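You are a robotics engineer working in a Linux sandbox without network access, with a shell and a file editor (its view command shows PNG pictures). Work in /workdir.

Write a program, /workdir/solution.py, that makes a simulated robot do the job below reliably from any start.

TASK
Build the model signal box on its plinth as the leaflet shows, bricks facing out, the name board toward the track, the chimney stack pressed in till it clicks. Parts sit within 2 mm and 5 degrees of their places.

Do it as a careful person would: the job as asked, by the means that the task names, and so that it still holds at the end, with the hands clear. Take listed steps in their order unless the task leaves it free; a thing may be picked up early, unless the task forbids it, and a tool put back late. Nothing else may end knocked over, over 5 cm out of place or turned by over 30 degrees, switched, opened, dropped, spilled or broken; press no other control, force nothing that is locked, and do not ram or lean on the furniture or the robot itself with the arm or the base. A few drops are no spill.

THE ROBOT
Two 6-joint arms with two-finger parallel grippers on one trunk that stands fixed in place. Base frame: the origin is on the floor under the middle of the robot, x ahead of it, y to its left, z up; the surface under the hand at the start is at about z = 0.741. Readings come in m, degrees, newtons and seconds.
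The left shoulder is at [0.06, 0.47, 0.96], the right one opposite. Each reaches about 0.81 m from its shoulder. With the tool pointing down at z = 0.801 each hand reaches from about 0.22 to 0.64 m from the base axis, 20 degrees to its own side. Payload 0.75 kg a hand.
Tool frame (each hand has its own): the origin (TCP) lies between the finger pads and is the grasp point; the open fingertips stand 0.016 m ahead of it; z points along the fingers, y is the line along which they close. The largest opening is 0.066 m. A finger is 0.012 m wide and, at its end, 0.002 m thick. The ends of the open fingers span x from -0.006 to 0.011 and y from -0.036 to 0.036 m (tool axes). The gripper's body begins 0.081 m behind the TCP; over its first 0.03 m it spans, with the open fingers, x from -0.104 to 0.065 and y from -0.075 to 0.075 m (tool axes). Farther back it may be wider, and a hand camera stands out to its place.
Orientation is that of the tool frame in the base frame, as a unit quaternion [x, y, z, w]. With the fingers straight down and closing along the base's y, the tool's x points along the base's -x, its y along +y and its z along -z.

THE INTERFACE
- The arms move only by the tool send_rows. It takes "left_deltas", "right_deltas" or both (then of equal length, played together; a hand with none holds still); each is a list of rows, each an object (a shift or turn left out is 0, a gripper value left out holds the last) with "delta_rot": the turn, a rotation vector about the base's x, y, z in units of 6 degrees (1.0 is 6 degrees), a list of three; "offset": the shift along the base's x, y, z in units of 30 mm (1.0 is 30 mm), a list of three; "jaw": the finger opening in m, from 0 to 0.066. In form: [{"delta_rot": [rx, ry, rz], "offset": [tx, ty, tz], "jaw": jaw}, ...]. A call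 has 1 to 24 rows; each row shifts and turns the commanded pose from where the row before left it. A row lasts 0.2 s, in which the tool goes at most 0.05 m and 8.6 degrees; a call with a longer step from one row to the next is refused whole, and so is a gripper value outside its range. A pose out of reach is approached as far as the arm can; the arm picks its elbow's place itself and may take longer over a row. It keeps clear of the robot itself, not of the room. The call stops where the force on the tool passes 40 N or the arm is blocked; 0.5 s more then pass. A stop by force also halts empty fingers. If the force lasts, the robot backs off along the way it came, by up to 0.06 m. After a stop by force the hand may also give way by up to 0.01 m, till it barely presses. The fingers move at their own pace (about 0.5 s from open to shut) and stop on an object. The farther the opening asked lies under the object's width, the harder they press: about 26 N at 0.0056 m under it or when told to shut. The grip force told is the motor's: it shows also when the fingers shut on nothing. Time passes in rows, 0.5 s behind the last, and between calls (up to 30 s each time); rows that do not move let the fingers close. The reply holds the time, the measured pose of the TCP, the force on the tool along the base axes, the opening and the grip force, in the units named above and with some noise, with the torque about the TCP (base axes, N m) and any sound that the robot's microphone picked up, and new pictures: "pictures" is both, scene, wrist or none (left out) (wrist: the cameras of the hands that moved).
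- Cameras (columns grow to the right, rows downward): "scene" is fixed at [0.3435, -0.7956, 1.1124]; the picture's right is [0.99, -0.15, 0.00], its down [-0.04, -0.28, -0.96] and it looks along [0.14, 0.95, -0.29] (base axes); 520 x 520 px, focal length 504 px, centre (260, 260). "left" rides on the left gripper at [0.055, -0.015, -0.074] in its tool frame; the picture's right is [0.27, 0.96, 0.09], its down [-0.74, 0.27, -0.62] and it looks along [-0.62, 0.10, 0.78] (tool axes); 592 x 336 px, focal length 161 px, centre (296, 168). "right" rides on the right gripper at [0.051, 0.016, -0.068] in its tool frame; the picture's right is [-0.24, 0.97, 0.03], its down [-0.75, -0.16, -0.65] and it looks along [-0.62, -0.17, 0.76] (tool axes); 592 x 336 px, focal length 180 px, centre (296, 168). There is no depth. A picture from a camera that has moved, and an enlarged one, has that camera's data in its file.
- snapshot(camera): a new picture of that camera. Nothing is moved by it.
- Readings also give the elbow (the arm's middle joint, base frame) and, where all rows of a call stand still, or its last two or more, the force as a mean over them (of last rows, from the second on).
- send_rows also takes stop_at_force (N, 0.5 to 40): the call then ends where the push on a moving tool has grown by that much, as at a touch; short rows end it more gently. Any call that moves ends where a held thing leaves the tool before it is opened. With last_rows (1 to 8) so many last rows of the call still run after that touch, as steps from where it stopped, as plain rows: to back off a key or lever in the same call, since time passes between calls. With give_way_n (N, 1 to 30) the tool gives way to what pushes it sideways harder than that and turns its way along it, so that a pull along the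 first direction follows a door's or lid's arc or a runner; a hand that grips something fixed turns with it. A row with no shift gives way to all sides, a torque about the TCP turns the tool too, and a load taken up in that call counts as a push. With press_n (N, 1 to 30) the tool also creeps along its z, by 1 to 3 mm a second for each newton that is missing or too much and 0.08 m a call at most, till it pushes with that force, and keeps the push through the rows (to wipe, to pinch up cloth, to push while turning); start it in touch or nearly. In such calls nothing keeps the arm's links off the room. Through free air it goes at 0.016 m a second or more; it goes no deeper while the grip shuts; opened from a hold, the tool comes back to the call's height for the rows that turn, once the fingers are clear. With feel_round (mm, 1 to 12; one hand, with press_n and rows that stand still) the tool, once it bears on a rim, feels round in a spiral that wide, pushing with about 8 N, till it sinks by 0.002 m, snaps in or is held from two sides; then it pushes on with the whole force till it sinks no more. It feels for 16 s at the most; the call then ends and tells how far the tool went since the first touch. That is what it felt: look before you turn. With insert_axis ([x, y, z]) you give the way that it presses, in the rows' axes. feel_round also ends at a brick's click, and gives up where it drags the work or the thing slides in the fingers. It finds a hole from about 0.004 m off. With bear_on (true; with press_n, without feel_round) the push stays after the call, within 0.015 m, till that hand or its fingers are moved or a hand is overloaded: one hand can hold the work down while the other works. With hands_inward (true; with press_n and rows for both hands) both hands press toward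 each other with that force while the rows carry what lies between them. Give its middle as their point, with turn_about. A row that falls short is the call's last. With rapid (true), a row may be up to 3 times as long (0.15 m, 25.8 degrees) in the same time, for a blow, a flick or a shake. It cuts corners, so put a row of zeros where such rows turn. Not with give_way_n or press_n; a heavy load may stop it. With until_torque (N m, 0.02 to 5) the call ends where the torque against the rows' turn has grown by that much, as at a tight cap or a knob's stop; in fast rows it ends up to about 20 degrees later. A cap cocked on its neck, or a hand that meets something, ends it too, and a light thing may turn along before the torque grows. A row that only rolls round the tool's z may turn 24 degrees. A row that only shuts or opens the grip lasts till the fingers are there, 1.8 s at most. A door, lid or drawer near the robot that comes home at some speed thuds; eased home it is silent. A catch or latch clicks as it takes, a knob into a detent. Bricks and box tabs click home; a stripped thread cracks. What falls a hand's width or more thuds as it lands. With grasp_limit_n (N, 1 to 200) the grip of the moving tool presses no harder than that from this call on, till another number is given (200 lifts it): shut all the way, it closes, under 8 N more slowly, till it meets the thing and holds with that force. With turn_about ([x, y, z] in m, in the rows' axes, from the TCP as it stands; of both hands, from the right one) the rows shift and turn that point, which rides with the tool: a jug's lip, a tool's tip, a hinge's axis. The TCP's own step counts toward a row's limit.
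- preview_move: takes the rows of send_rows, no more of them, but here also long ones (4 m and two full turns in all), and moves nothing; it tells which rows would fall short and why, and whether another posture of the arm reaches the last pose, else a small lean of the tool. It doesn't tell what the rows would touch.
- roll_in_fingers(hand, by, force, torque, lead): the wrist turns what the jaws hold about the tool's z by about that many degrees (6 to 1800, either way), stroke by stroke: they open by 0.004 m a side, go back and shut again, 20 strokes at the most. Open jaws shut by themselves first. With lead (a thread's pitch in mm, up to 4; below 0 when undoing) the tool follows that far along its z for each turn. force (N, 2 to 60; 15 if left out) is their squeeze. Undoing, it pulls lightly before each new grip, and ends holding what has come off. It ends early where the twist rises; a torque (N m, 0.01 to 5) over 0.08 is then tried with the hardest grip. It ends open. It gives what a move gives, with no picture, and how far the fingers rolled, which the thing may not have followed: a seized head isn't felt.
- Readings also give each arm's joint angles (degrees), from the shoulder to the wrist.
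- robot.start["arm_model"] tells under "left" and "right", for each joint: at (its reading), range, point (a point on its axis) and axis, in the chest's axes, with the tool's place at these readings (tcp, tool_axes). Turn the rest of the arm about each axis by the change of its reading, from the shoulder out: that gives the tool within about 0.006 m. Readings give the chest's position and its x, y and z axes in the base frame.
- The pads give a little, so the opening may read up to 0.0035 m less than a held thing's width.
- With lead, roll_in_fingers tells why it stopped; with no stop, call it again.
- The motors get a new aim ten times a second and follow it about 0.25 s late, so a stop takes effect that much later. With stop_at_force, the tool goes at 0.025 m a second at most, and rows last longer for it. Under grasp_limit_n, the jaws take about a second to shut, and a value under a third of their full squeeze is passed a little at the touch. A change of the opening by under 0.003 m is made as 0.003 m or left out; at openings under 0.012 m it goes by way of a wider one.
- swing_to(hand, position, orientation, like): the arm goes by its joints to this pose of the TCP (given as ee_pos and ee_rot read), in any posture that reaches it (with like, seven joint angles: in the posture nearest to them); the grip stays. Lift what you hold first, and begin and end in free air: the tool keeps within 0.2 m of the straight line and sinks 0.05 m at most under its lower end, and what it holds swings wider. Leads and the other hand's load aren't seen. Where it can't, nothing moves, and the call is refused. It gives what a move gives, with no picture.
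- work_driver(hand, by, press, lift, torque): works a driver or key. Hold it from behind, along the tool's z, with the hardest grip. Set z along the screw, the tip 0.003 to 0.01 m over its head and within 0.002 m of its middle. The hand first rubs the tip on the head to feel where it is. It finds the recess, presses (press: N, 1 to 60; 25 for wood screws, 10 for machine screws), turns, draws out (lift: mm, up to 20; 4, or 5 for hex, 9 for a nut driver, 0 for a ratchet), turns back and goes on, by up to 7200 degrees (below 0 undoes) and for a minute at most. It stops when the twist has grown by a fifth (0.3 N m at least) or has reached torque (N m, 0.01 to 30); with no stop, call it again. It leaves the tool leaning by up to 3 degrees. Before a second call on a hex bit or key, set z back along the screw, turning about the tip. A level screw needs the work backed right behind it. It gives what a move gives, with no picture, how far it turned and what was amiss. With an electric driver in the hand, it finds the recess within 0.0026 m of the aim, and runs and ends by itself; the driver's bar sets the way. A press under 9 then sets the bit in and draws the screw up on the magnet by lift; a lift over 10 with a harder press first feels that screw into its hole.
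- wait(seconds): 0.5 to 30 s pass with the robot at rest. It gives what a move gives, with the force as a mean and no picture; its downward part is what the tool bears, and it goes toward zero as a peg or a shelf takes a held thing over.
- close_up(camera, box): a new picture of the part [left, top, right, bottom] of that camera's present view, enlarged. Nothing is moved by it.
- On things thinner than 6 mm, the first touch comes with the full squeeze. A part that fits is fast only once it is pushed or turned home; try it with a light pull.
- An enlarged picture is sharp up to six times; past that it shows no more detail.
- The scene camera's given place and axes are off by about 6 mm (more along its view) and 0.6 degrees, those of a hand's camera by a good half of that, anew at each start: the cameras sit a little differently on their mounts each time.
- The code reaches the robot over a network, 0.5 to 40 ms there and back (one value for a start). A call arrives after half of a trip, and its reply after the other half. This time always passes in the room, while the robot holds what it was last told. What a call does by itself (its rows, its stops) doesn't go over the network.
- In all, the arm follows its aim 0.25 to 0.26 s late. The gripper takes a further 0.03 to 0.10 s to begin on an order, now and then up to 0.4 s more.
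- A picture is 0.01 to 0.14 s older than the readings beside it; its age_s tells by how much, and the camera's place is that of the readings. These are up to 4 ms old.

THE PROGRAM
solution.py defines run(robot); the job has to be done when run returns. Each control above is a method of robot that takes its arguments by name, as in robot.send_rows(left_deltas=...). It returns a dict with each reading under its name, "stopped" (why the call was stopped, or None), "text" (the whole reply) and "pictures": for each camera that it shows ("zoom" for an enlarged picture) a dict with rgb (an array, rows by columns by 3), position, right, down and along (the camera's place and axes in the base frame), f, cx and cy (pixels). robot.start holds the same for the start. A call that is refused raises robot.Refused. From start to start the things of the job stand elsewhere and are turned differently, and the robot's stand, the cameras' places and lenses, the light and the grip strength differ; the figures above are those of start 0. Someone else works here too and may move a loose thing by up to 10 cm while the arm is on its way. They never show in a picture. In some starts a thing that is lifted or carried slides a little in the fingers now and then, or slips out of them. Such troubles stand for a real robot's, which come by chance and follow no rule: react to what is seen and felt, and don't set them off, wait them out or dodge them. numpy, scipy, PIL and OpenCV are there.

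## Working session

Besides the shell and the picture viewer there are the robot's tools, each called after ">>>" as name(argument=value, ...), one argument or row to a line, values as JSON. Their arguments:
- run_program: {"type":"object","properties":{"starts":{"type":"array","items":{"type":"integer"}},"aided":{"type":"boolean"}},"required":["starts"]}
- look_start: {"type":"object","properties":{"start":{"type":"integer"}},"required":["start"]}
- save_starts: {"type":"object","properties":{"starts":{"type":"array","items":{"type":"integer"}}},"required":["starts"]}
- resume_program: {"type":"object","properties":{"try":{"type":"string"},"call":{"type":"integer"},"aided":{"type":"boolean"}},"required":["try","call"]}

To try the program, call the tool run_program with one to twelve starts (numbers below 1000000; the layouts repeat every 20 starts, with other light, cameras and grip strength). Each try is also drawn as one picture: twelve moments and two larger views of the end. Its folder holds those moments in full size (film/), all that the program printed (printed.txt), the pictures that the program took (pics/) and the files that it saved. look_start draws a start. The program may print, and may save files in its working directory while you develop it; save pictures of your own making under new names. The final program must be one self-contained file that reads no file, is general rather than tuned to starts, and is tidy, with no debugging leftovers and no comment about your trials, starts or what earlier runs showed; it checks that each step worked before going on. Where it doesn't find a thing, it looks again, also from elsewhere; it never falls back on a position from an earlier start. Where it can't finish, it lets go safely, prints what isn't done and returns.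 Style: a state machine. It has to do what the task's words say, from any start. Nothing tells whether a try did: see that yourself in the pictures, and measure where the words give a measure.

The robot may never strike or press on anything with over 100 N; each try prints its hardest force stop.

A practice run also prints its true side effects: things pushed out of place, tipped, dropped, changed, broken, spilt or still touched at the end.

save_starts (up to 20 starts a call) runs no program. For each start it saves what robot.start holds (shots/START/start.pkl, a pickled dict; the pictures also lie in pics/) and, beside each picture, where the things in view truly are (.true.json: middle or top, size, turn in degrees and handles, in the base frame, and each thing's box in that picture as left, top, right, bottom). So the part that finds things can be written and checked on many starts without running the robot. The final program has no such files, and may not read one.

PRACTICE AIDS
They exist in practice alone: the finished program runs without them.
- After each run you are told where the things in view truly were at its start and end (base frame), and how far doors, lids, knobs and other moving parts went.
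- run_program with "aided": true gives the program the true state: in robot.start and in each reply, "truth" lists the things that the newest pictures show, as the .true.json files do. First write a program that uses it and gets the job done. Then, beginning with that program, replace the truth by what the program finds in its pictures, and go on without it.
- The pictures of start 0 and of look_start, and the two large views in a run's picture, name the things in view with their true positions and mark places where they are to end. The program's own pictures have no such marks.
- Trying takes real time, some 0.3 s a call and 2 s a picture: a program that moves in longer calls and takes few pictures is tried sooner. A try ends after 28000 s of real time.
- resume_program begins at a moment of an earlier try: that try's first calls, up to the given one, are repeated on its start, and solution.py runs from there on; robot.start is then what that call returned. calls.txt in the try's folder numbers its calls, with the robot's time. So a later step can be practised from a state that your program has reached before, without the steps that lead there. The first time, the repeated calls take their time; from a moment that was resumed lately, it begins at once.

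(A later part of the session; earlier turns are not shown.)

>>> run_program(
  starts=[71,74,75,78,79,87],
)

```text
start 71: the program ran to its end; ended at 2402 s after 1218 calls; force stops 0; side effects: none; picture: runs/035_start71/film.png
truly, at the start (base frame, m): two-window wall middle [0.497, 0.103, 0.767], turned -92.0 degrees; flue wall middle [0.426, 0.092, 0.767], turned -92.0 degrees; door wall middle [0.351, 0.135, 0.767], turned -92.0 degrees; one-window wall middle [0.334, 0.066, 0.767], turned -87.0 degrees; socketed floor middle [0.536, -0.201, 0.751], turned 122.0 degrees; lever frame middle [0.543, -0.379, 0.76], turned -56.0 degrees; model stove middle [0.332, -0.252, 0.763], turned -64.0 degrees; model desk middle [0.524, -0.398, 0.755], turned -70.0 degrees; glazed cabin middle [0.505, -0.312, 0.768], turned 87.0 degrees; slate roof middle [0.391, -0.304, 0.759], turned -46.0 degrees; green stair unit middle [0.469, -0.398, 0.772], turned 119.0 degrees; brick chimney stack middle [0.289, -0.224, 0.75], turned 67.0 degrees; signal box plinth middle [0.372, -0.135, 0.774], turned -92.0 degrees; signal box kit board middle [0.414, -0.137, 0.742], turned -92.0 degrees; blue plug middle [0.502, 0.277, 0.739], turned 88.0 degrees; red plug middle [0.578, 0.274, 0.739], turned 88.0 degrees
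truly, at the end (base frame, m): two-window wall middle [0.369, -0.112, 0.78], turned -92.0 degrees; flue wall middle [0.408, -0.114, 0.78], turned 88.0 degrees; door wall middle [0.389, -0.067, 0.78], turned 178.0 degrees; one-window wall middle [0.386, -0.16, 0.78], turned -2.0 degrees; socketed floor middle [0.388, -0.113, 0.806], turned -92.0 degrees; lever frame middle [0.38, -0.107, 0.825], turned -92.0 degrees; model stove middle [0.399, -0.082, 0.827], turned -2.0 degrees; model desk middle [0.397, -0.127, 0.82], turned -92.0 degrees; glazed cabin middle [0.389, -0.113, 0.832], turned -92.0 degrees; slate roof middle [0.388, -0.112, 0.867], turned -92.0 degrees; green stair unit middle [0.385, -0.189, 0.779], turned -92.0 degrees; brick chimney stack middle [0.399, -0.081, 0.894], turned 177.0 degrees
In place: flue wall
In place: two-window wall
In place: one-window wall
In place: door wall
In place: floor
In place: stairs
In place: desk
In place: stove
In place: lever frame
In place: cabin
In place: roof
In place: chimney
The signal box is built.

start 74: the program ran to its end; ended at 2581 s after 1287 calls; force stops 0; side effects: none; picture: runs/035_start74/film.png
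truly, at the start (base frame, m): two-window wall middle [0.553, 0.177, 0.768], turned -83.0 degrees; flue wall middle [0.483, 0.169, 0.768], turned -83.0 degrees; door wall middle [0.403, 0.198, 0.768], turned -83.0 degrees; one-window wall middle [0.434, 0.118, 0.768], turned -83.0 degrees; socketed floor middle [0.602, 0.238, 0.752], turned 141.0 degrees; lever frame middle [0.376, -0.026, 0.762], turned 128.0 degrees; model stove middle [0.584, -0.292, 0.764], turned 137.0 degrees; model desk middle [0.396, -0.25, 0.757], turned -40.0 degrees; glazed cabin middle [0.597, -0.078, 0.769], turned -74.0 degrees; slate roof middle [0.535, -0.26, 0.761], turned -109.0 degrees; green stair unit middle [0.625, -0.315, 0.773], turned 34.0 degrees; brick chimney stack middle [0.611, 0.042, 0.751], turned 88.0 degrees; signal box plinth middle [0.467, -0.064, 0.775], turned -83.0 degrees; signal box kit board middle [0.509, -0.059, 0.744], turned -83.0 degrees; blue plug middle [0.528, 0.364, 0.74], turned 97.0 degrees; yellow plug middle [0.561, 0.412, 0.74], turned 97.0 degrees
truly, at the end (base frame, m): two-window wall middle [0.462, -0.047, 0.781], turned -85.0 degrees; flue wall middle [0.501, -0.044, 0.781], turned 95.0 degrees; door wall middle [0.477, 0.001, 0.781], turned -175.0 degrees; one-window wall middle [0.485, -0.091, 0.781], turned 5.0 degrees; socketed floor middle [0.481, -0.045, 0.807], turned -85.0 degrees; lever frame middle [0.472, -0.041, 0.826], turned -85.0 degrees; model stove middle [0.487, -0.014, 0.828], turned 95.0 degrees; model desk middle [0.492, -0.058, 0.821], turned 95.0 degrees; glazed cabin middle [0.481, -0.046, 0.833], turned -85.0 degrees; slate roof middle [0.481, -0.046, 0.868], turned -85.0 degrees; green stair unit middle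 [0.488, -0.12, 0.781], turned -85.0 degrees; brick chimney stack middle [0.488, -0.014, 0.895], turned 96.0 degrees
In place: flue wall
In place: two-window wall
In place: one-window wall
In place: door wall
In place: floor
In place: stairs
In place: desk
In place: stove
In place: lever frame
In place: cabin
In place: roof
In place: chimney
The signal box is built.

start 75: the program ran to its end; ended at 2743 s after 1438 calls; force stops 0; side effects: none; picture: runs/035_start75/film.png
truly, at the start (base frame, m): two-window wall middle [0.437, 0.238, 0.769], turned -100.0 degrees; flue wall middle [0.388, 0.237, 0.769], turned -91.0 degrees; door wall middle [0.316, 0.276, 0.769], turned -91.0 degrees; one-window wall middle [0.314, 0.201, 0.769], turned -91.0 degrees; socketed floor middle [0.497, 0.02, 0.754], turned 160.0 degrees; lever frame middle [0.224, 0.018, 0.757], turned 153.0 degrees; model stove middle [0.535, -0.241, 0.755], turned 133.0 degrees; model desk middle [0.316, -0.15, 0.758], turned -22.0 degrees; glazed cabin middle [0.459, -0.109, 0.77], turned -59.0 degrees; slate roof middle [0.389, -0.162, 0.762], turned 87.0 degrees; green stair unit middle [0.454, -0.236, 0.774], turned -36.0 degrees; brick chimney stack middle [0.459, 0.128, 0.753], turned -168.0 degrees; signal box plinth middle [0.341, 0.019, 0.775], turned -91.0 degrees; signal box kit board middle [0.381, 0.018, 0.746], turned -91.0 degrees; signal box leaflet middle [0.682, -0.006, 0.87], turned -92.0 degrees; blue plug middle [0.46, 0.433, 0.743], turned 89.0 degrees
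truly, at the end (base frame, m): two-window wall middle [0.332, 0.03, 0.782], turned -91.0 degrees; flue wall middle [0.369, 0.03, 0.782], turned 89.0 degrees; door wall middle [0.351, 0.076, 0.782], turned 179.0 degrees; one-window wall middle [0.35, -0.014, 0.782], turned -1.0 degrees; socketed floor middle [0.35, 0.03, 0.806], turned -91.0 degrees; lever frame middle [0.341, 0.036, 0.824], turned -91.0 degrees; model stove middle [0.359, 0.06, 0.827], turned -1.0 degrees; model desk middle [0.358, 0.017, 0.82], turned -91.0 degrees; glazed cabin middle [0.35, 0.03, 0.831], turned -91.0 degrees; slate roof middle [0.351, 0.03, 0.864], turned -91.0 degrees; green stair unit middle [0.349, -0.042, 0.781], turned -91.0 degrees; brick chimney stack middle [0.361, 0.059, 0.89], turned 178.0 degrees
In place: flue wall
In place: two-window wall
In place: one-window wall
In place: door wall
In place: floor
In place: stairs
In place: desk
INSERT: the stove does not go in
In place: stove
In place: lever frame
In place: cabin
In place: roof
In place: chimney
The signal box is built.

start 78: the program ran to its end; ended at 4849 s after 2238 calls; force stops 0; side effects: sb stack was dropped, not set down; picture: runs/035_start78/film.png
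truly, at the start (base frame, m): two-window wall middle [0.474, 0.316, 0.774], turned -97.0 degrees; flue wall middle [0.408, 0.324, 0.774], turned -97.0 degrees; door wall middle [0.341, 0.369, 0.774], turned -97.0 degrees; one-window wall middle [0.345, 0.296, 0.774], turned -102.0 degrees; socketed floor middle [0.479, 0.178, 0.759], turned -9.0 degrees; lever frame middle [0.332, -0.075, 0.768], turned 89.0 degrees; model stove middle [0.369, -0.152, 0.77], turned -69.0 degrees; model desk middle [0.196, -0.124, 0.753], turned -151.0 degrees; glazed cabin middle [0.433, -0.089, 0.775], turned 135.0 degrees; slate roof middle [0.457, 0.05, 0.767], turned -81.0 degrees; green stair unit middle [0.416, -0.172, 0.779], turned 176.0 degrees; brick chimney stack middle [0.414, 0.501, 0.748], turned 137.0 degrees; signal box plinth middle [0.341, 0.113, 0.781], turned -97.0 degrees; signal box kit board middle [0.381, 0.108, 0.751], turned -97.0 degrees; blue plug middle [0.499, 0.514, 0.748], turned 83.0 degrees; red plug middle [0.575, 0.505, 0.748], turned 83.0 degrees
truly, at the end (base frame, m): two-window wall middle [0.339, 0.135, 0.787], turned -97.0 degrees; flue wall middle [0.376, 0.131, 0.787], turned 83.0 degrees; door wall middle [0.362, 0.177, 0.787], turned 173.0 degrees; one-window wall middle [0.352, 0.09, 0.787], turned -7.0 degrees; socketed floor middle [0.358, 0.133, 0.811], turned -97.0 degrees; lever frame middle [0.349, 0.139, 0.829], turned -97.0 degrees; model stove middle [0.369, 0.161, 0.831], turned -97.0 degrees; model desk middle [0.364, 0.119, 0.824], turned 83.0 degrees; glazed cabin middle [0.357, 0.132, 0.836], turned -97.0 degrees; slate roof middle [0.435, 0.108, 0.774], turned -172.0 degrees; green stair unit middle [0.349, 0.062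, 0.786], turned -97.0 degrees; brick chimney stack middle [0.428, 0.156, 0.758], turned -157.0 degrees; green t-shirt middle [0.461, -0.414, 0.773], its own corners (two of the hem, then the upper outer ends) [[0.54, -0.419, 0.743], [0.468, -0.419, 0.743], [0.424, -0.311, 0.743], [0.507, -0.497, 0.743]], the middle of its top edge [0.381, -0.382, 0.747], 20% lying open
In place: flue wall
In place: two-window wall
In place: one-window wall
In place: door wall
In place: floor
In place: stairs
In place: desk
In place: stove
In place: lever frame
In place: cabin
In place: roof
PRESS: the chimney does not stand in its socket
INSERT: the chimney does not go in
PRESS: the chimney does not stand in its socket
INSPECT: the chimney is not where it was
PRESS: the chimney does not stand in its socket
INSPECT: the chimney is not where it was
PRESS: the chimney does not stand in its socket
INSPECT: the chimney is not where it was
PRESS: the chimney does not stand in its socket
INSPECT: the chimney is not where it was
PRESS: the chimney does not stand in its socket
INSPECT: the chimney is not where it was
Not done: chimney

start 79: the program ran to its end; ended at 2409 s after 1257 calls; force stops 0; side effects: none; picture: runs/035_start79/film.png
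truly, at the start (base frame, m): two-window wall middle [0.508, 0.188, 0.781], turned -82.0 degrees; flue wall middle [0.424, 0.208, 0.781], turned -90.0 degrees; door wall middle [0.351, 0.245, 0.781], turned -90.0 degrees; one-window wall middle [0.366, 0.162, 0.781], turned -88.0 degrees; socketed floor middle [0.549, 0.169, 0.767], turned -81.0 degrees; lever frame middle [0.397, -0.273, 0.775], turned -143.0 degrees; model stove middle [0.369, -0.186, 0.778], turned 107.0 degrees; model desk middle [0.268, -0.344, 0.761], turned 41.0 degrees; glazed cabin middle [0.505, -0.134, 0.782], turned -56.0 degrees; slate roof middle [0.423, -0.182, 0.774], turned -115.0 degrees; green stair unit middle [0.471, -0.267, 0.786], turned 150.0 degrees; brick chimney stack middle [0.608, -0.194, 0.755], turned -96.0 degrees; signal box plinth middle [0.383, -0.011, 0.788], turned -90.0 degrees; signal box kit board middle [0.423, -0.01, 0.758], turned -90.0 degrees; blue plug middle [0.492, 0.407, 0.755], turned 90.0 degrees
truly, at the end (base frame, m): two-window wall middle [0.377, 0.005, 0.794], turned -90.0 degrees; flue wall middle [0.414, 0.005, 0.794], turned 90.0 degrees; door wall middle [0.395, 0.049, 0.794], turned -180.0 degrees; one-window wall middle [0.395, -0.04, 0.794], turned 0.0 degrees; socketed floor middle [0.394, 0.005, 0.819], turned -90.0 degrees; lever frame middle [0.385, 0.01, 0.837], turned -91.0 degrees; model stove middle [0.402, 0.034, 0.839], turned -90.0 degrees; model desk middle [0.403, -0.008, 0.832], turned -90.0 degrees; glazed cabin middle [0.395, 0.005, 0.844], turned -90.0 degrees; slate roof middle [0.395, 0.004, 0.877], turned -90.0 degrees; green stair unit middle [0.395, -0.067, 0.794], turned -90.0 degrees; brick chimney stack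 middle [0.404, 0.034, 0.902], turned -91.0 degrees
In place: flue wall
In place: two-window wall
In place: one-window wall
In place: door wall
In place: floor
In place: stairs
In place: desk
In place: stove
In place: lever frame
In place: cabin
In place: roof
In place: chimney
The signal box is built.

start 87: the program ran to its end; ended at 2530 s after 1286 calls; force stops 0; side effects: none; picture: runs/035_start87/film.png
truly, at the start (base frame, m): two-window wall middle [0.548, 0.179, 0.784], turned -91.0 degrees; flue wall middle [0.498, 0.177, 0.784], turned -95.0 degrees; door wall middle [0.424, 0.223, 0.784], turned -95.0 degrees; one-window wall middle [0.402, 0.144, 0.784], turned -107.0 degrees; socketed floor middle [0.565, -0.098, 0.768], turned 121.0 degrees; lever frame middle [0.306, -0.343, 0.777], turned 165.0 degrees; model stove middle [0.356, -0.267, 0.78], turned -118.0 degrees; model desk middle [0.439, -0.344, 0.772], turned -130.0 degrees; glazed cabin middle [0.562, -0.245, 0.785], turned 92.0 degrees; slate roof middle [0.439, -0.239, 0.776], turned 123.0 degrees; green stair unit middle [0.508, -0.337, 0.789], turned 6.0 degrees; brick chimney stack middle [0.652, 0.189, 0.756], turned -34.0 degrees; signal box plinth middle [0.432, -0.05, 0.791], turned -95.0 degrees; signal box kit board middle [0.474, -0.054, 0.759], turned -95.0 degrees; blue plug middle [0.582, 0.355, 0.756], turned 85.0 degrees
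truly, at the end (base frame, m): two-window wall middle [0.43, -0.032, 0.797], turned -96.0 degrees; flue wall middle [0.468, -0.036, 0.797], turned 84.0 degrees; door wall middle [0.454, 0.013, 0.797], turned 174.0 degrees; one-window wall middle [0.443, -0.081, 0.797], turned -6.0 degrees; socketed floor middle [0.448, -0.033, 0.823], turned -96.0 degrees; lever frame middle [0.439, -0.027, 0.842], turned -95.0 degrees; model stove middle [0.459, -0.003, 0.845], turned 174.0 degrees; model desk middle [0.456, -0.048, 0.837], turned 85.0 degrees; glazed cabin middle [0.448, -0.033, 0.85], turned -96.0 degrees; slate roof middle [0.448, -0.033, 0.885], turned -96.0 degrees; green stair unit middle [0.44, -0.11, 0.797], turned -96.0 degrees; brick chimney stack middle [0.461, -0.003, 0.912], turned 84.0 degrees
In place: flue wall
In place: two-window wall
In place: one-window wall
In place: door wall
In place: floor
In place: stairs
In place: desk
In place: stove
In place: lever frame
In place: cabin
In place: roof
In place: chimney
The signal box is built.
```

```bash
cd /workdir && ls runs | tail -12 && ls runs/035_start78 | head -30 && wc -l runs/035_start78/trace.txt
```

```text
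034_start71
034_start72
034_start73
034_start74
034_start75
034_start76
035_start71
035_start74
035_start75
035_start78
035_start79
035_start87
calls.txt
film
film.png
k0212_INSPECT.pkl
k0236_CARRY.pkl
k0310_INSPECT.pkl
k0335_CARRY.pkl
k0496_INSPECT.pkl
k0520_CARRY.pkl
k0589_INSPECT.pkl
k0612_CARRY.pkl
k0690_INSPECT.pkl
k0716_CARRY.pkl
k0761_INSPECT.pkl
k0789_CARRY.pkl
k0839_INSPECT.pkl
k0866_CARRY.pkl
k0931_INSPECT.pkl
k0959_CARRY.pkl
k1000_INSPECT.pkl
k1025_CARRY.pkl
k1072_INSPECT.pkl
k1098_CARRY.pkl
k1187_INSPECT.pkl
k1210_CARRY.pkl
k1254_INSPECT.pkl
k1277_CARRY.pkl
k1332_PRESS.pkl
k1341_RECOVER.pkl
k1350_INSPECT.pkl
1680 runs/035_start78/trace.txt
```

```bash
cd /workdir && cat src/90_job.py
```

```text
# ---------------------------------------------------------------------------------------------
# The job
# ---------------------------------------------------------------------------------------------

class State(enum.Enum):
    CALIBRATE = enum.auto()
    SURVEY = enum.auto()
    INSPECT = enum.auto()
    PICK = enum.auto()
    CARRY = enum.auto()
    SET_DOWN = enum.auto()
    HAND_OVER = enum.auto()
    INSERT = enum.auto()
    PRESS = enum.auto()
    CHECK = enum.auto()
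    RECOVER = enum.auto()
    GIVE_UP = enum.auto()
    FINISH = enum.auto()


class Job:
    """The state machine. Each state is a method that does its step and names the next state."""

    MOST_TROUBLES, MOST_GRASPS = 12, 20    # with any one part

    def __init__(self, robot):
        self.site = Site()
        self.rig = Rig(robot, self.site)
        self.finder = Finder(self.rig)
        self.hands = Hands(self.rig, self.finder)
        self.planner = self.step = self.worker = None
        self.troubles = self.grasps = 0

    @property
    def name(self):
        """The part whose turn it is."""
        return next((name for name in PARTS if name not in self.site.built), None)

    @property
    def clicked(self):
        return any(arm.clicks for arm in self.rig.arms.values())

    def run(self, state=State.CALIBRATE):
        while state:
            watch(self, state)
            try:
                state = getattr(self, state.name.lower())()
            except Exception as trouble:    # whatever it is, the hands must not be left at the work
                print(f'{state.name}: {trouble}')
                trace('TROUBLE', trouble if isinstance(trouble, Trouble) else traceback.format_exc())
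                state = self._after_trouble(state)
        missing = [name for name in PARTS if name not in self.site.built]
        print('Not done: ' + ', '.join(missing) if missing else 'The signal box is built.')

    def _after_trouble(self, state):
        self.troubles += 1
        if state in (State.GIVE_UP, State.FINISH):
            return State.FINISH if state is State.GIVE_UP else None
        return State.RECOVER if self.troubles < self.MOST_TROUBLES else State.GIVE_UP

    def _next_part(self):
        print(f'In place: {self.name}')
        self.site.built.append(self.name)
        self.troubles = self.grasps = 0
        return State.SURVEY if self.name else State.FINISH

    # The states

    def calibrate(self):
        self.rig.calibrate()
        self.finder.survey(PARTS)
        return State.SURVEY

    def survey(self):
        self.finder.take_stock()
        self.finder.survey([self.name])
        if self.name not in self.site.parts:
            self.troubles += 2
            raise Trouble(f'the {self.name} is nowhere to be seen')
        return State.INSPECT

    def inspect(self):
        self.finder.inspect(self.name)
        self.planner = Planner(self.site, self.rig.arms.values(), self.name)
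        self.step = self.planner.plan(self.site.parts[self.name].T)
        if not self.step:
            raise Trouble(f'neither hand can take the {self.name}')
        trace('=====', self.name, self.step.arm.name, self.step.cost, 'lean', np.degrees(np.arccos(-self.step.pick[2, 2])), 'cant', np.degrees(np.arcsin(self.step.pick[2, 1])), (inv(self.site.parts[self.name].T) @ self.step.pick)[:3, 3])
        return State.PICK

    def pick(self):
        fallen = self.name in WALLS and self.site.parts[self.name].T[2, 1] > 0.5
        self.hands.pick(self.name, self.step, self.troubles % 2 == 0)
        if fallen:
            self.hands.show_face()
        return State.CARRY

    def carry(self):
        """Decides where the part goes from the grasp that it has come to be in."""
        self.grasps += 1
        if self.grasps > self.MOST_GRASPS:
            return State.GIVE_UP
        if self.finder.find_ground():
            self.planner = Planner(self.site, self.rig.arms.values(), self.name)
        load = self.rig.load
        hold = load.arm, inv(load.grip), load.width
        self.step = None if load.failures > 1 else cheapest(self.planner.ways(*hold))
        if self.step and load.askew:
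            self.step.cost += Planner.FAIR
        if not self.step or self.step.cost > Planner.FAIR:
            self.step = cheapest([self.step, self.planner.stopover(*hold), self.planner.meeting(*hold)])
        if not self.step:
            raise Trouble(f'the {self.name} can not be put anywhere as it is held')
        trace('carry', type(self.step).__name__, self.step.cost)
        return {Way: State.INSERT, Stopover: State.SET_DOWN, Meeting: State.HAND_OVER}[type(self.step)]

    def set_down(self):
        self.hands.set_down(self.step.T)
        return State.INSPECT

    def hand_over(self):
        self.hands.hand_over(self.step)
        return State.CARRY

    def insert(self):
        load = self.rig.load
        ways, self.worker = self.planner.ways(load.arm, inv(load.grip), load.width), load.arm
        for arm in self.rig.arms.values():
            arm.clicks = 0
        Insertion(self.hands, ways[0]).hover()
        for attempt in range(6):
            way = ways[attempt // 2 % len(ways)]
            trace('-- attempt', attempt, way.corner, way.shortfall, len(ways))
            if Insertion(self.hands, way).attempt():
                self.hands.release(self.site.seat(self.name) @ way.fold, PARTS[self.name].release)
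                return State.PRESS if self.name == 'chimney' else State.CHECK
        raise Trouble(f'the {self.name} does not go in')

    def press(self):
        for hardest in (20, 28, 36):
            self.worker = self.hands.press(self.name, hardest)
            if self.clicked:
                return self._next_part()
        raise Trouble(f'the {self.name} does not click')

    def check(self):
        if not (self.finder.seated(self.name, self.worker) or self.finder.seated(self.name)):
            raise Trouble(f'the {self.name} does not sit right')
        return self._next_part()

    def recover(self):
        load = self.rig.load
        if not self.rig.calibrated:
            return State.CALIBRATE
        if load:
            self.hands.rise(load.arm)
            load.arm.grip(0)
            if load.held:
                load.failures += 1
                self.hands.measure_aloft()
                self.planner = Planner(self.site, self.rig.arms.values(), self.name)
                return State.CARRY
            self.finder.lose(load.name, load.body)
            self.rig.load = None
        self.rig.park_all()
        for arm in self.rig.arms.values():
            arm.grip(WIDE_OPEN)
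        return State.SURVEY

    def give_up(self):
        load = self.rig.load
        if load and load.held and (stopover := self.planner.stopover(load.arm, inv(load.grip), load.width)):
            self.hands.set_down(stopover.T)
        return State.FINISH

    def finish(self):
        self.rig.park_all()


def run(robot):
    Job(robot).run()
```

```bash
cd /workdir && cat src/80_hands.py
```

```text
# ---------------------------------------------------------------------------------------------
# Handling the parts
# ---------------------------------------------------------------------------------------------

class Hands:
    """Picks parts up, measures them in the fingers and puts them down."""

    LIGHT_GRIP = 4    # newtons

    def __init__(self, rig, finder):
        self.rig, self.site, self.cameras, self.finder = rig, rig.site, rig.cameras, finder

    def _approach(self, arm, body, orientation):
        """Brings the arm's camera near a body, with the tool turned like that."""
        relief = self.site.relief()
        for distance in range(int(110 + body.shape.radius), 400, 15):
            tool = arm.sight_pose(body.middle, orientation, distance)
            if self.rig.room_at(arm, tool, relief):
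                return self.rig.travel(arm, tool)
        self.rig.travel(arm, shift(Z * 70) @ orientation)

    @staticmethod
    def _lower(arm, tool, heights):
        """Comes down to these heights above a pose, learning the arm's lag at each."""
        for height in heights:
            goal = shift(Z * height) @ tool
            arm.follow([goal], pace=max(apart(arm.tool, goal) / 6, 1.5), learn=min(height / 20, 0.6))
            trace('lower', height, tw(inv(shift(goal[:3, 3])) @ arm.tool @ inv(pose(goal[:3, :3]))), arm.lift)

    @staticmethod
    def rise(arm):
        start = arm.tool
        arm.follow([shift(Z * 25) @ start], pace=4, rest=0)
        arm.follow([shift(Z * 70) @ start], pace=10)

    @staticmethod
    def _close(plan, grip):
        """Shuts the fingers on a part at that pose among them and tells whether they have it; if not, they open."""
        plan.arm.grip(0)
        trace('closed', plan.arm.opening, plan.width)
        widest = plan.width + 3.5 + angle(squaring(STILL, grip), STILL) / 2
        if min(0.8 * plan.width, plan.width - 2.2) < plan.arm.opening < widest:
            return True
        plan.arm.grip(plan.opening)
        return False

    def pick(self, name, plan, wary):
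        """Takes the part. If wary, it gives up at the least doubt that the part is still in its place. A standing
        wall is righted and drawn out of its rack with a light grip, so as not to jolt the board; for a lying
        one, the fingers go down till they touch the ground."""
        arm, body = plan.arm, self.site.parts[name]
        taking, standing = inv(body.T) @ plan.pick, name in WALLS and body.T[2, 2] > 0.99

        def goal():
            righting = about(apply(body.T, Z * 4), inv(facing(0, body.T[:3, 2]))) if standing else STILL
            return righting @ body.T @ taking

        self._approach(arm, body, goal())
        arm.grip(WIDE_OPEN)
        first = self.cameras.close_on(arm.name, body.surroundings(10))
        if not self.finder.refine(name, [first], 8) and wary:
            raise Trouble(f'the {name} is no longer where it was')
        if self.site.relief(but=name).headroom(apply(goal(), finger_points(WIDE_OPEN)), 8).min() < -22:
            arm.grip(plan.opening)
        self.rig.travel(arm, shift(Z * 45) @ goal())
        self._lower(arm, goal(), (28,))
        if not self.finder.refine(name, [first, self.cameras.close_on(arm.name, body.surroundings(6))], 2) and wary:
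            raise Trouble(f'the {name} is no longer where it was')
        arm.grip(plan.opening)
        self._lower(arm, goal(), (16, 6, -2 if name in WALLS and not standing else 0))
        arm.grip(0, self.LIGHT_GRIP)
        trace('light', arm.opening, arm.reply[arm.name + '_gripper_force'])
        grip = inv(arm.tool) @ goal() @ inv(taking)
        if standing:
            arm.follow([shift(Z * 14) @ arm.tool], pace=2)
        if not self._close(plan, grip):
            self.rise(arm)
            raise Trouble(f'the fingers did not close on the {name}')
        self.rig.load = Load(arm, name, body.shape, arm.opening + 1, grip, plan.pinched)
        del self.site.parts[name]
        self.rise(arm)
        self.measure_aloft()
        trace('grip vs plan', tw(self.rig.load.grip @ taking), 'askew', angle(squaring(STILL, self.rig.load.grip), STILL), arm.reply[arm.name + '_gripper_force'])
        if arm.opening > np.ptp(apply(self.rig.load.grip, body.shape.points)[:, 1]) + 0.7:
            self.set_down(body.T)
            raise Trouble(f'the fingers caught something else with the {name}')

    def _measure(self, views, spread, doubt):
        """Corrects the pose of the part in the fingers, in which it may have slid and turned. Tells whether
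        the views show that clearly."""
        load = self.rig.load
        if not load.held:
            raise Trouble(f'the {load.name} has slipped out of the fingers')
        body, pinch = load.centred, load.arm.tool @ shift(-Z * 4) @ turn(X, -90)
        if load.askew:
            starts = [start @ squaring(load.arm.tool, body.T, share) for share in np.linspace(0, 1, 5)
                      for start in grid(pinch, 0, 1, range(-16, 17, 8))]
            body = body.moved(scan(views, [body], starts, grid(pinch, 5, 1, (-3, 0, 3), (-1.5, 0, 1.5)), 1.2)[0][1])
        terms = views, [body], self.site.bodies(), [Freedom([body], pinch, spread), *unsteady(views[1:], doubt)]
        fit = best_fit(nudges(pinch, spread[0]), *terms)
        for enough, reach, turns in ((0.8, 6, range(-8, 9, 8)), (0.65, 16, range(-88, 89, 8))):
            if fit.share < enough:
                found = scan(views, [body], grid(pinch, 0, 1, turns), grid(pinch, reach, 1, (-3, 0, 3)), 1.2)
                fit = best_fit([fit.motion, *(motion for _, motion in found[:3])], *terms)
        trace('measure', fit.share, np.array([fit.share_of(v) for v in views]), sweep(views, [body.moved(fit.motion)], STILL[None], 1.2, self.site.bodies())[0], fit.x[0] * [1, 1, 1, 57, 57, 57])
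        show('held', [v.moved(fit.motion_of(v)) for v in views], [body.moved(fit.motion), *self.site.building])
        if fit.share > 0.52:
            load.grip = inv(load.arm.tool) @ fit.motion @ body.T
        return fit.share > 0.52

    def measure_aloft(self):
        load = self.rig.load
        self._measure([self.cameras.close_on(camera, load.body.surroundings(8)) for camera in (load.arm.name, 'scene')],
                      (2, 2, 1.5, 3, 3, 5), 1.5)

    def show_face(self):
        """Shows the outer face of the held wall to the other hand's camera, which tells its top from its foot."""
        rig, load = self.rig, self.rig.load
        spot, relief = self.site.board.middle + Z * 180, self.site.relief()
        frontal = facing(spot, spot - rig.other(load.arm).shoulder - Z * 150)
        tilts = sorted(itertools.product(range(-60, 61, 15), repeat=2), key=np.linalg.norm)
        for (a, b), roll in itertools.product(tilts, range(0, 360, 20)):
            shown = frontal @ turn(X, a) @ turn(Y, b) @ turn(Z, roll) @ turn(X, 90)
            tool = load.tool_for(shown @ shift(-load.shape.middle))
            if load.arm.leeway(tool) > 10 and rig.aloft(load.arm, tool, relief):
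                rig.travel(load.arm, tool)
                break
        self.measure_aloft()
        rig.post_watcher(load.arm, load.body.surroundings(0), -load.body.T[:3, 1])
        views, qualities = [self.cameras.close_on(rig.onlookers[-1], load.body.surroundings(8))], []
        flips = STILL, about(load.shape.middle * Z, turn(Y, 180))
        for body in (Body(load.shape, load.body.T @ flip) for flip in flips):
            fit = best_fit(nudges(body.T, 2), views, [body], [], [Freedom([body], shift(body.middle), np.full(6, 1.5))])
            qualities.append(fit.share + sweep(views, [body.moved(fit.motion)], STILL[None], 0.8, blend=(1, 1))[0])
        load.grip = load.grip @ flips[np.argmax(qualities)]
        trace('face', np.array(qualities), load.body.T[:3, 1] @ unit(load.body.middle - views[0].eye), np.degrees(load.arm.q))
        show('face', views, [load.body])

    def measure_at_seat(self):
        """Finds anew where the building stands and how the held part lies against it."""
        load = self.rig.load
        seat = Body(load.shape, self.site.seat(load.name))
        points = np.r_[load.body.surroundings(4), seat.surroundings(25 - seat.shape.radius / 3)]
        views = self.finder.views_at_seat(load.arm, points)
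        self.finder.track(views, [load.body])
        if not self._measure(views, (1.5, 1.5, 0.7, 2, 1, 3), 0.25):
            raise Trouble(f'it is not clear how the {load.name} lies in the fingers')

    def release(self, T, gap):
        """Lets go of the part, which should come to rest at that pose."""
        load = self.rig.load
        load.arm.grip(load.arm.opening + 1 + gap)
        self.rig.load = None
        self.finder.note(load.name, T)
        self.rise(load.arm)
        load.arm.grip(WIDE_OPEN)

    def set_down(self, T):
        load = self.rig.load
        self.rig.travel(load.arm, shift(Z * 45) @ load.tool_for(T))
        self._lower(load.arm, load.tool_for(T), (25,))
        self.measure_aloft()
        self._lower(load.arm, shift(-Z * 0.7) @ load.tool_for(T), (14, 6, 0))
        self.release(T, 8)

    def hand_over(self, meeting):
        rig, load, plan = self.rig, self.rig.load, meeting.taker
        giver, taker, taking = load.arm, plan.arm, inv(meeting.T) @ plan.pick
        rig.travel(giver, load.tool_for(meeting.T))
        self.measure_aloft()
        rig.cross(taker, load.body.T @ taking @ shift(-Z * 110))
        for short in (60, 35):
            taker.follow([load.body.T @ taking @ shift(-Z * short)], pace=6, learn=0.5)
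        body = load.body
        view = self.cameras.close_on(taker.name, body.surroundings(10))
        freedom = Freedom([body], shift(body.middle), np.repeat((2, 0.3), 3))
        fit = best_fit(nudges(body.T, 2), [view], [body], [], [freedom])
        show('meeting', [view], [body.moved(fit.motion)])
        trace('meeting', fit.share, fit.x[0])
        if fit.share > 0.55:
            taker.bias = inv(fit.motion)
        taker.grip(plan.opening)
        for short in (22, 12, 0):
            taker.follow([body.T @ taking @ shift(-Z * short)], pace=2, learn=short / 50)
            trace('reach', tw(inv(body.T @ taking) @ taker.tool))
        leaving, grip = taker, inv(taker.tool) @ body.T
        if self._close(plan, grip):
            rig.load, leaving = Load(taker, load.name, load.shape, taker.opening + 1, grip, plan.pinched), giver
            giver.grip(load.width + 14)
        leaving.follow(between(leaving.tool, leaving.tool @ shift(-Z * 110), 4), pace=8)
        leaving.grip(WIDE_OPEN)
        rig.park(leaving)
        if leaving is taker:
            raise Trouble(f'the other hand did not get hold of the {load.name}')
        self.measure_aloft()

    def press(self, name, hardest):
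        """Pushes straight down on the top of a part with the shut fingers, harder and harder, till it
        clicks. Gives the arm that did it."""
        body = self.site.parts[name]
        top = apply(body.T, Z * body.shape.high[2])
        arm, tool = Planner(self.site, self.rig.arms.values(), name).touch(top)
        touching = inv(shift(top)) @ tool
        self.rig.travel(arm, shift(Z * 40) @ tool)
        self.rig.post_watcher(arm, top[None])
        self._lower(arm, tool, (24,))
        if not self.finder.seated(name, arm, PARTS[name].depth, 11):
            raise Trouble(f'the {name} does not stand in its socket')
        arm.grip(0)
        tool = shift(apply(body.T, Z * body.shape.high[2])) @ touching
        for _ in range(4):
            self._lower(arm, tool, (14, 8, 4, -1.5))
            if np.linalg.norm((arm.tool - tool)[:2, 3]) < 1.6:
                arm.bear_down(hardest)
                break
            arm.follow([shift(Z * 22) @ arm.tool], pace=4)
        self.rise(arm)
        arm.grip(WIDE_OPEN)
        return arm


class Insertion:
    """Feeds the held part into its seat: tilted, one corner first, and only then upright.
    All poses here are in the seat's axes."""

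    def __init__(self, hands, way):
        self.hands, self.site, self.load, self.way = hands, hands.site, hands.rig.load, way
        self.name, self.arm, self.part = self.load.name, self.load.arm, PARTS[self.load.name]
        self.rim = self.part.depth * self.site.scale
        self.foot = np.array([(1, 1, 0), (1, -1, 0), (-1, 1, 0), (-1, -1, 0)]) \
            * (*np.multiply(way.corner, self.part.foot), 0) * self.site.scale
        self.onward = np.multiply(way.corner, np.sign(self.part.inset))

    @property
    def now(self):
        return inv(self.site.seat(self.name)) @ self.load.body.T @ inv(self.way.fold)

    @property
    def depths(self):
        """How far each corner of the foot is under the rim; the first is the one that leads."""
        return self.rim - apply(self.now, self.foot)[:, 2]

    @property
    def to_go(self):
        """How far the leading corner still is from the seat's corner, in x and y."""
        return (self.foot[0] - apply(self.now, self.foot[0]))[:2] * self.onward

    def _entry(self, height):
        return entry_pose(self.part, self.site.scale, self.way.corner, height)

    def _tool_for(self, T):
        return self.load.tool_for(self.site.seat(self.name) @ T @ self.way.fold)

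    def _go(self, *poses, pace=1.0, learn=0.0):
        self.arm.follow([self._tool_for(T) for T in poses], pace, learn=learn)
        tell(self, 'go', poses[-1])

    def _look(self):
        self.hands.measure_at_seat()
        tell(self, 'SEEN')

    def hover(self):
        self.hands.rig.travel(self.arm, self._tool_for(self._entry(32)))
        self.hands.rig.post_watcher(self.arm, apply(self.site.seat(self.name), self.foot + Z * (self.rim + 8)))

    def attempt(self):
        """Tells whether the part got deep enough to be let go; if not, it is lifted out again."""
        self._go(self._entry(18), pace=3, learn=0.7)
        self._go(self._entry(11), pace=2, learn=0.4)
        self._look()
        if self._land() and self._slide_in() and self._sink():
            return True
        self._go(shift(Z * (max(self.depths.max(), 0) + 8)) @ self.now, self._entry(26), pace=2)
        return False

    def _astray(self):
        return self.depths[0] < 0.6 and (self.to_go < -0.3).any()

    def _land(self):
        for height in (7, 4.5, 2.5):
            self._go(self._entry(height), learn=0.25)
        for height in (-1.2, -2, -2.8):
            if self.depths[0] < 0.8 and not (height < -1.5 and self._astray()):
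                self._go(self._entry(height))
        return not self._astray() and (self.to_go < np.abs(self.part.inset) * 1.5 + 1.4).all()

    def _slide_in(self):
        """Nudges the leading corner into the seat's, bearing down lightly, till the whole foot drops in.
        In a direction in which the foot is already caught, the push stays light."""
        for _ in range(3):
            beyond = np.full(2, 0.4)
            for _ in range(4):
                if self.depths.min() > 1 or self._astray():
                    break
                aside = (np.abs(self.part.inset) + beyond) * self.onward
                self._go(shift((*aside, 0)) @ self._entry(-max(self.depths[0], 0) - 1.8), pace=0.5)
                beyond += 0.3 + 0.5 * np.clip(self.to_go, -0.4, 1)
                beyond = np.minimum(beyond, np.where(self.depths[[2, 1]] > 1.5, 1.5, 3))
            self._look()
            if self.depths.min() > 0.6 or self._astray():
                break
        return self.depths.min() > 0.1

    def _sink(self):
        """Rights the part and lowers it. Where it sticks, the push is eased and its pose measured anew."""
        shortfall, stalls = self.way.shortfall, 0
        while stalls < 3:
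            upright, before = angle(self.now, STILL) < 2, self.now[2, 3]
            while True:
                stride = 7 if upright and self.depths.min() > 3 else 4
                goal = max(self.now[2, 3] - stride, shortfall - 0.5)
                self._go(shift(Z * goal), pace=1.5)
                if not upright or goal < shortfall or self.now[2, 3] > goal + 3:
                    break
            self._look()
            if self.depths.min() < 0 or np.abs(self.to_go).max() > 2.7:
                break
            if self.now[2, 3] < min(shortfall + 3, self.rim - 2) and angle(self.now, STILL) < 4:
                return True
            stalls += self.now[2, 3] > before - 1
        return False
```

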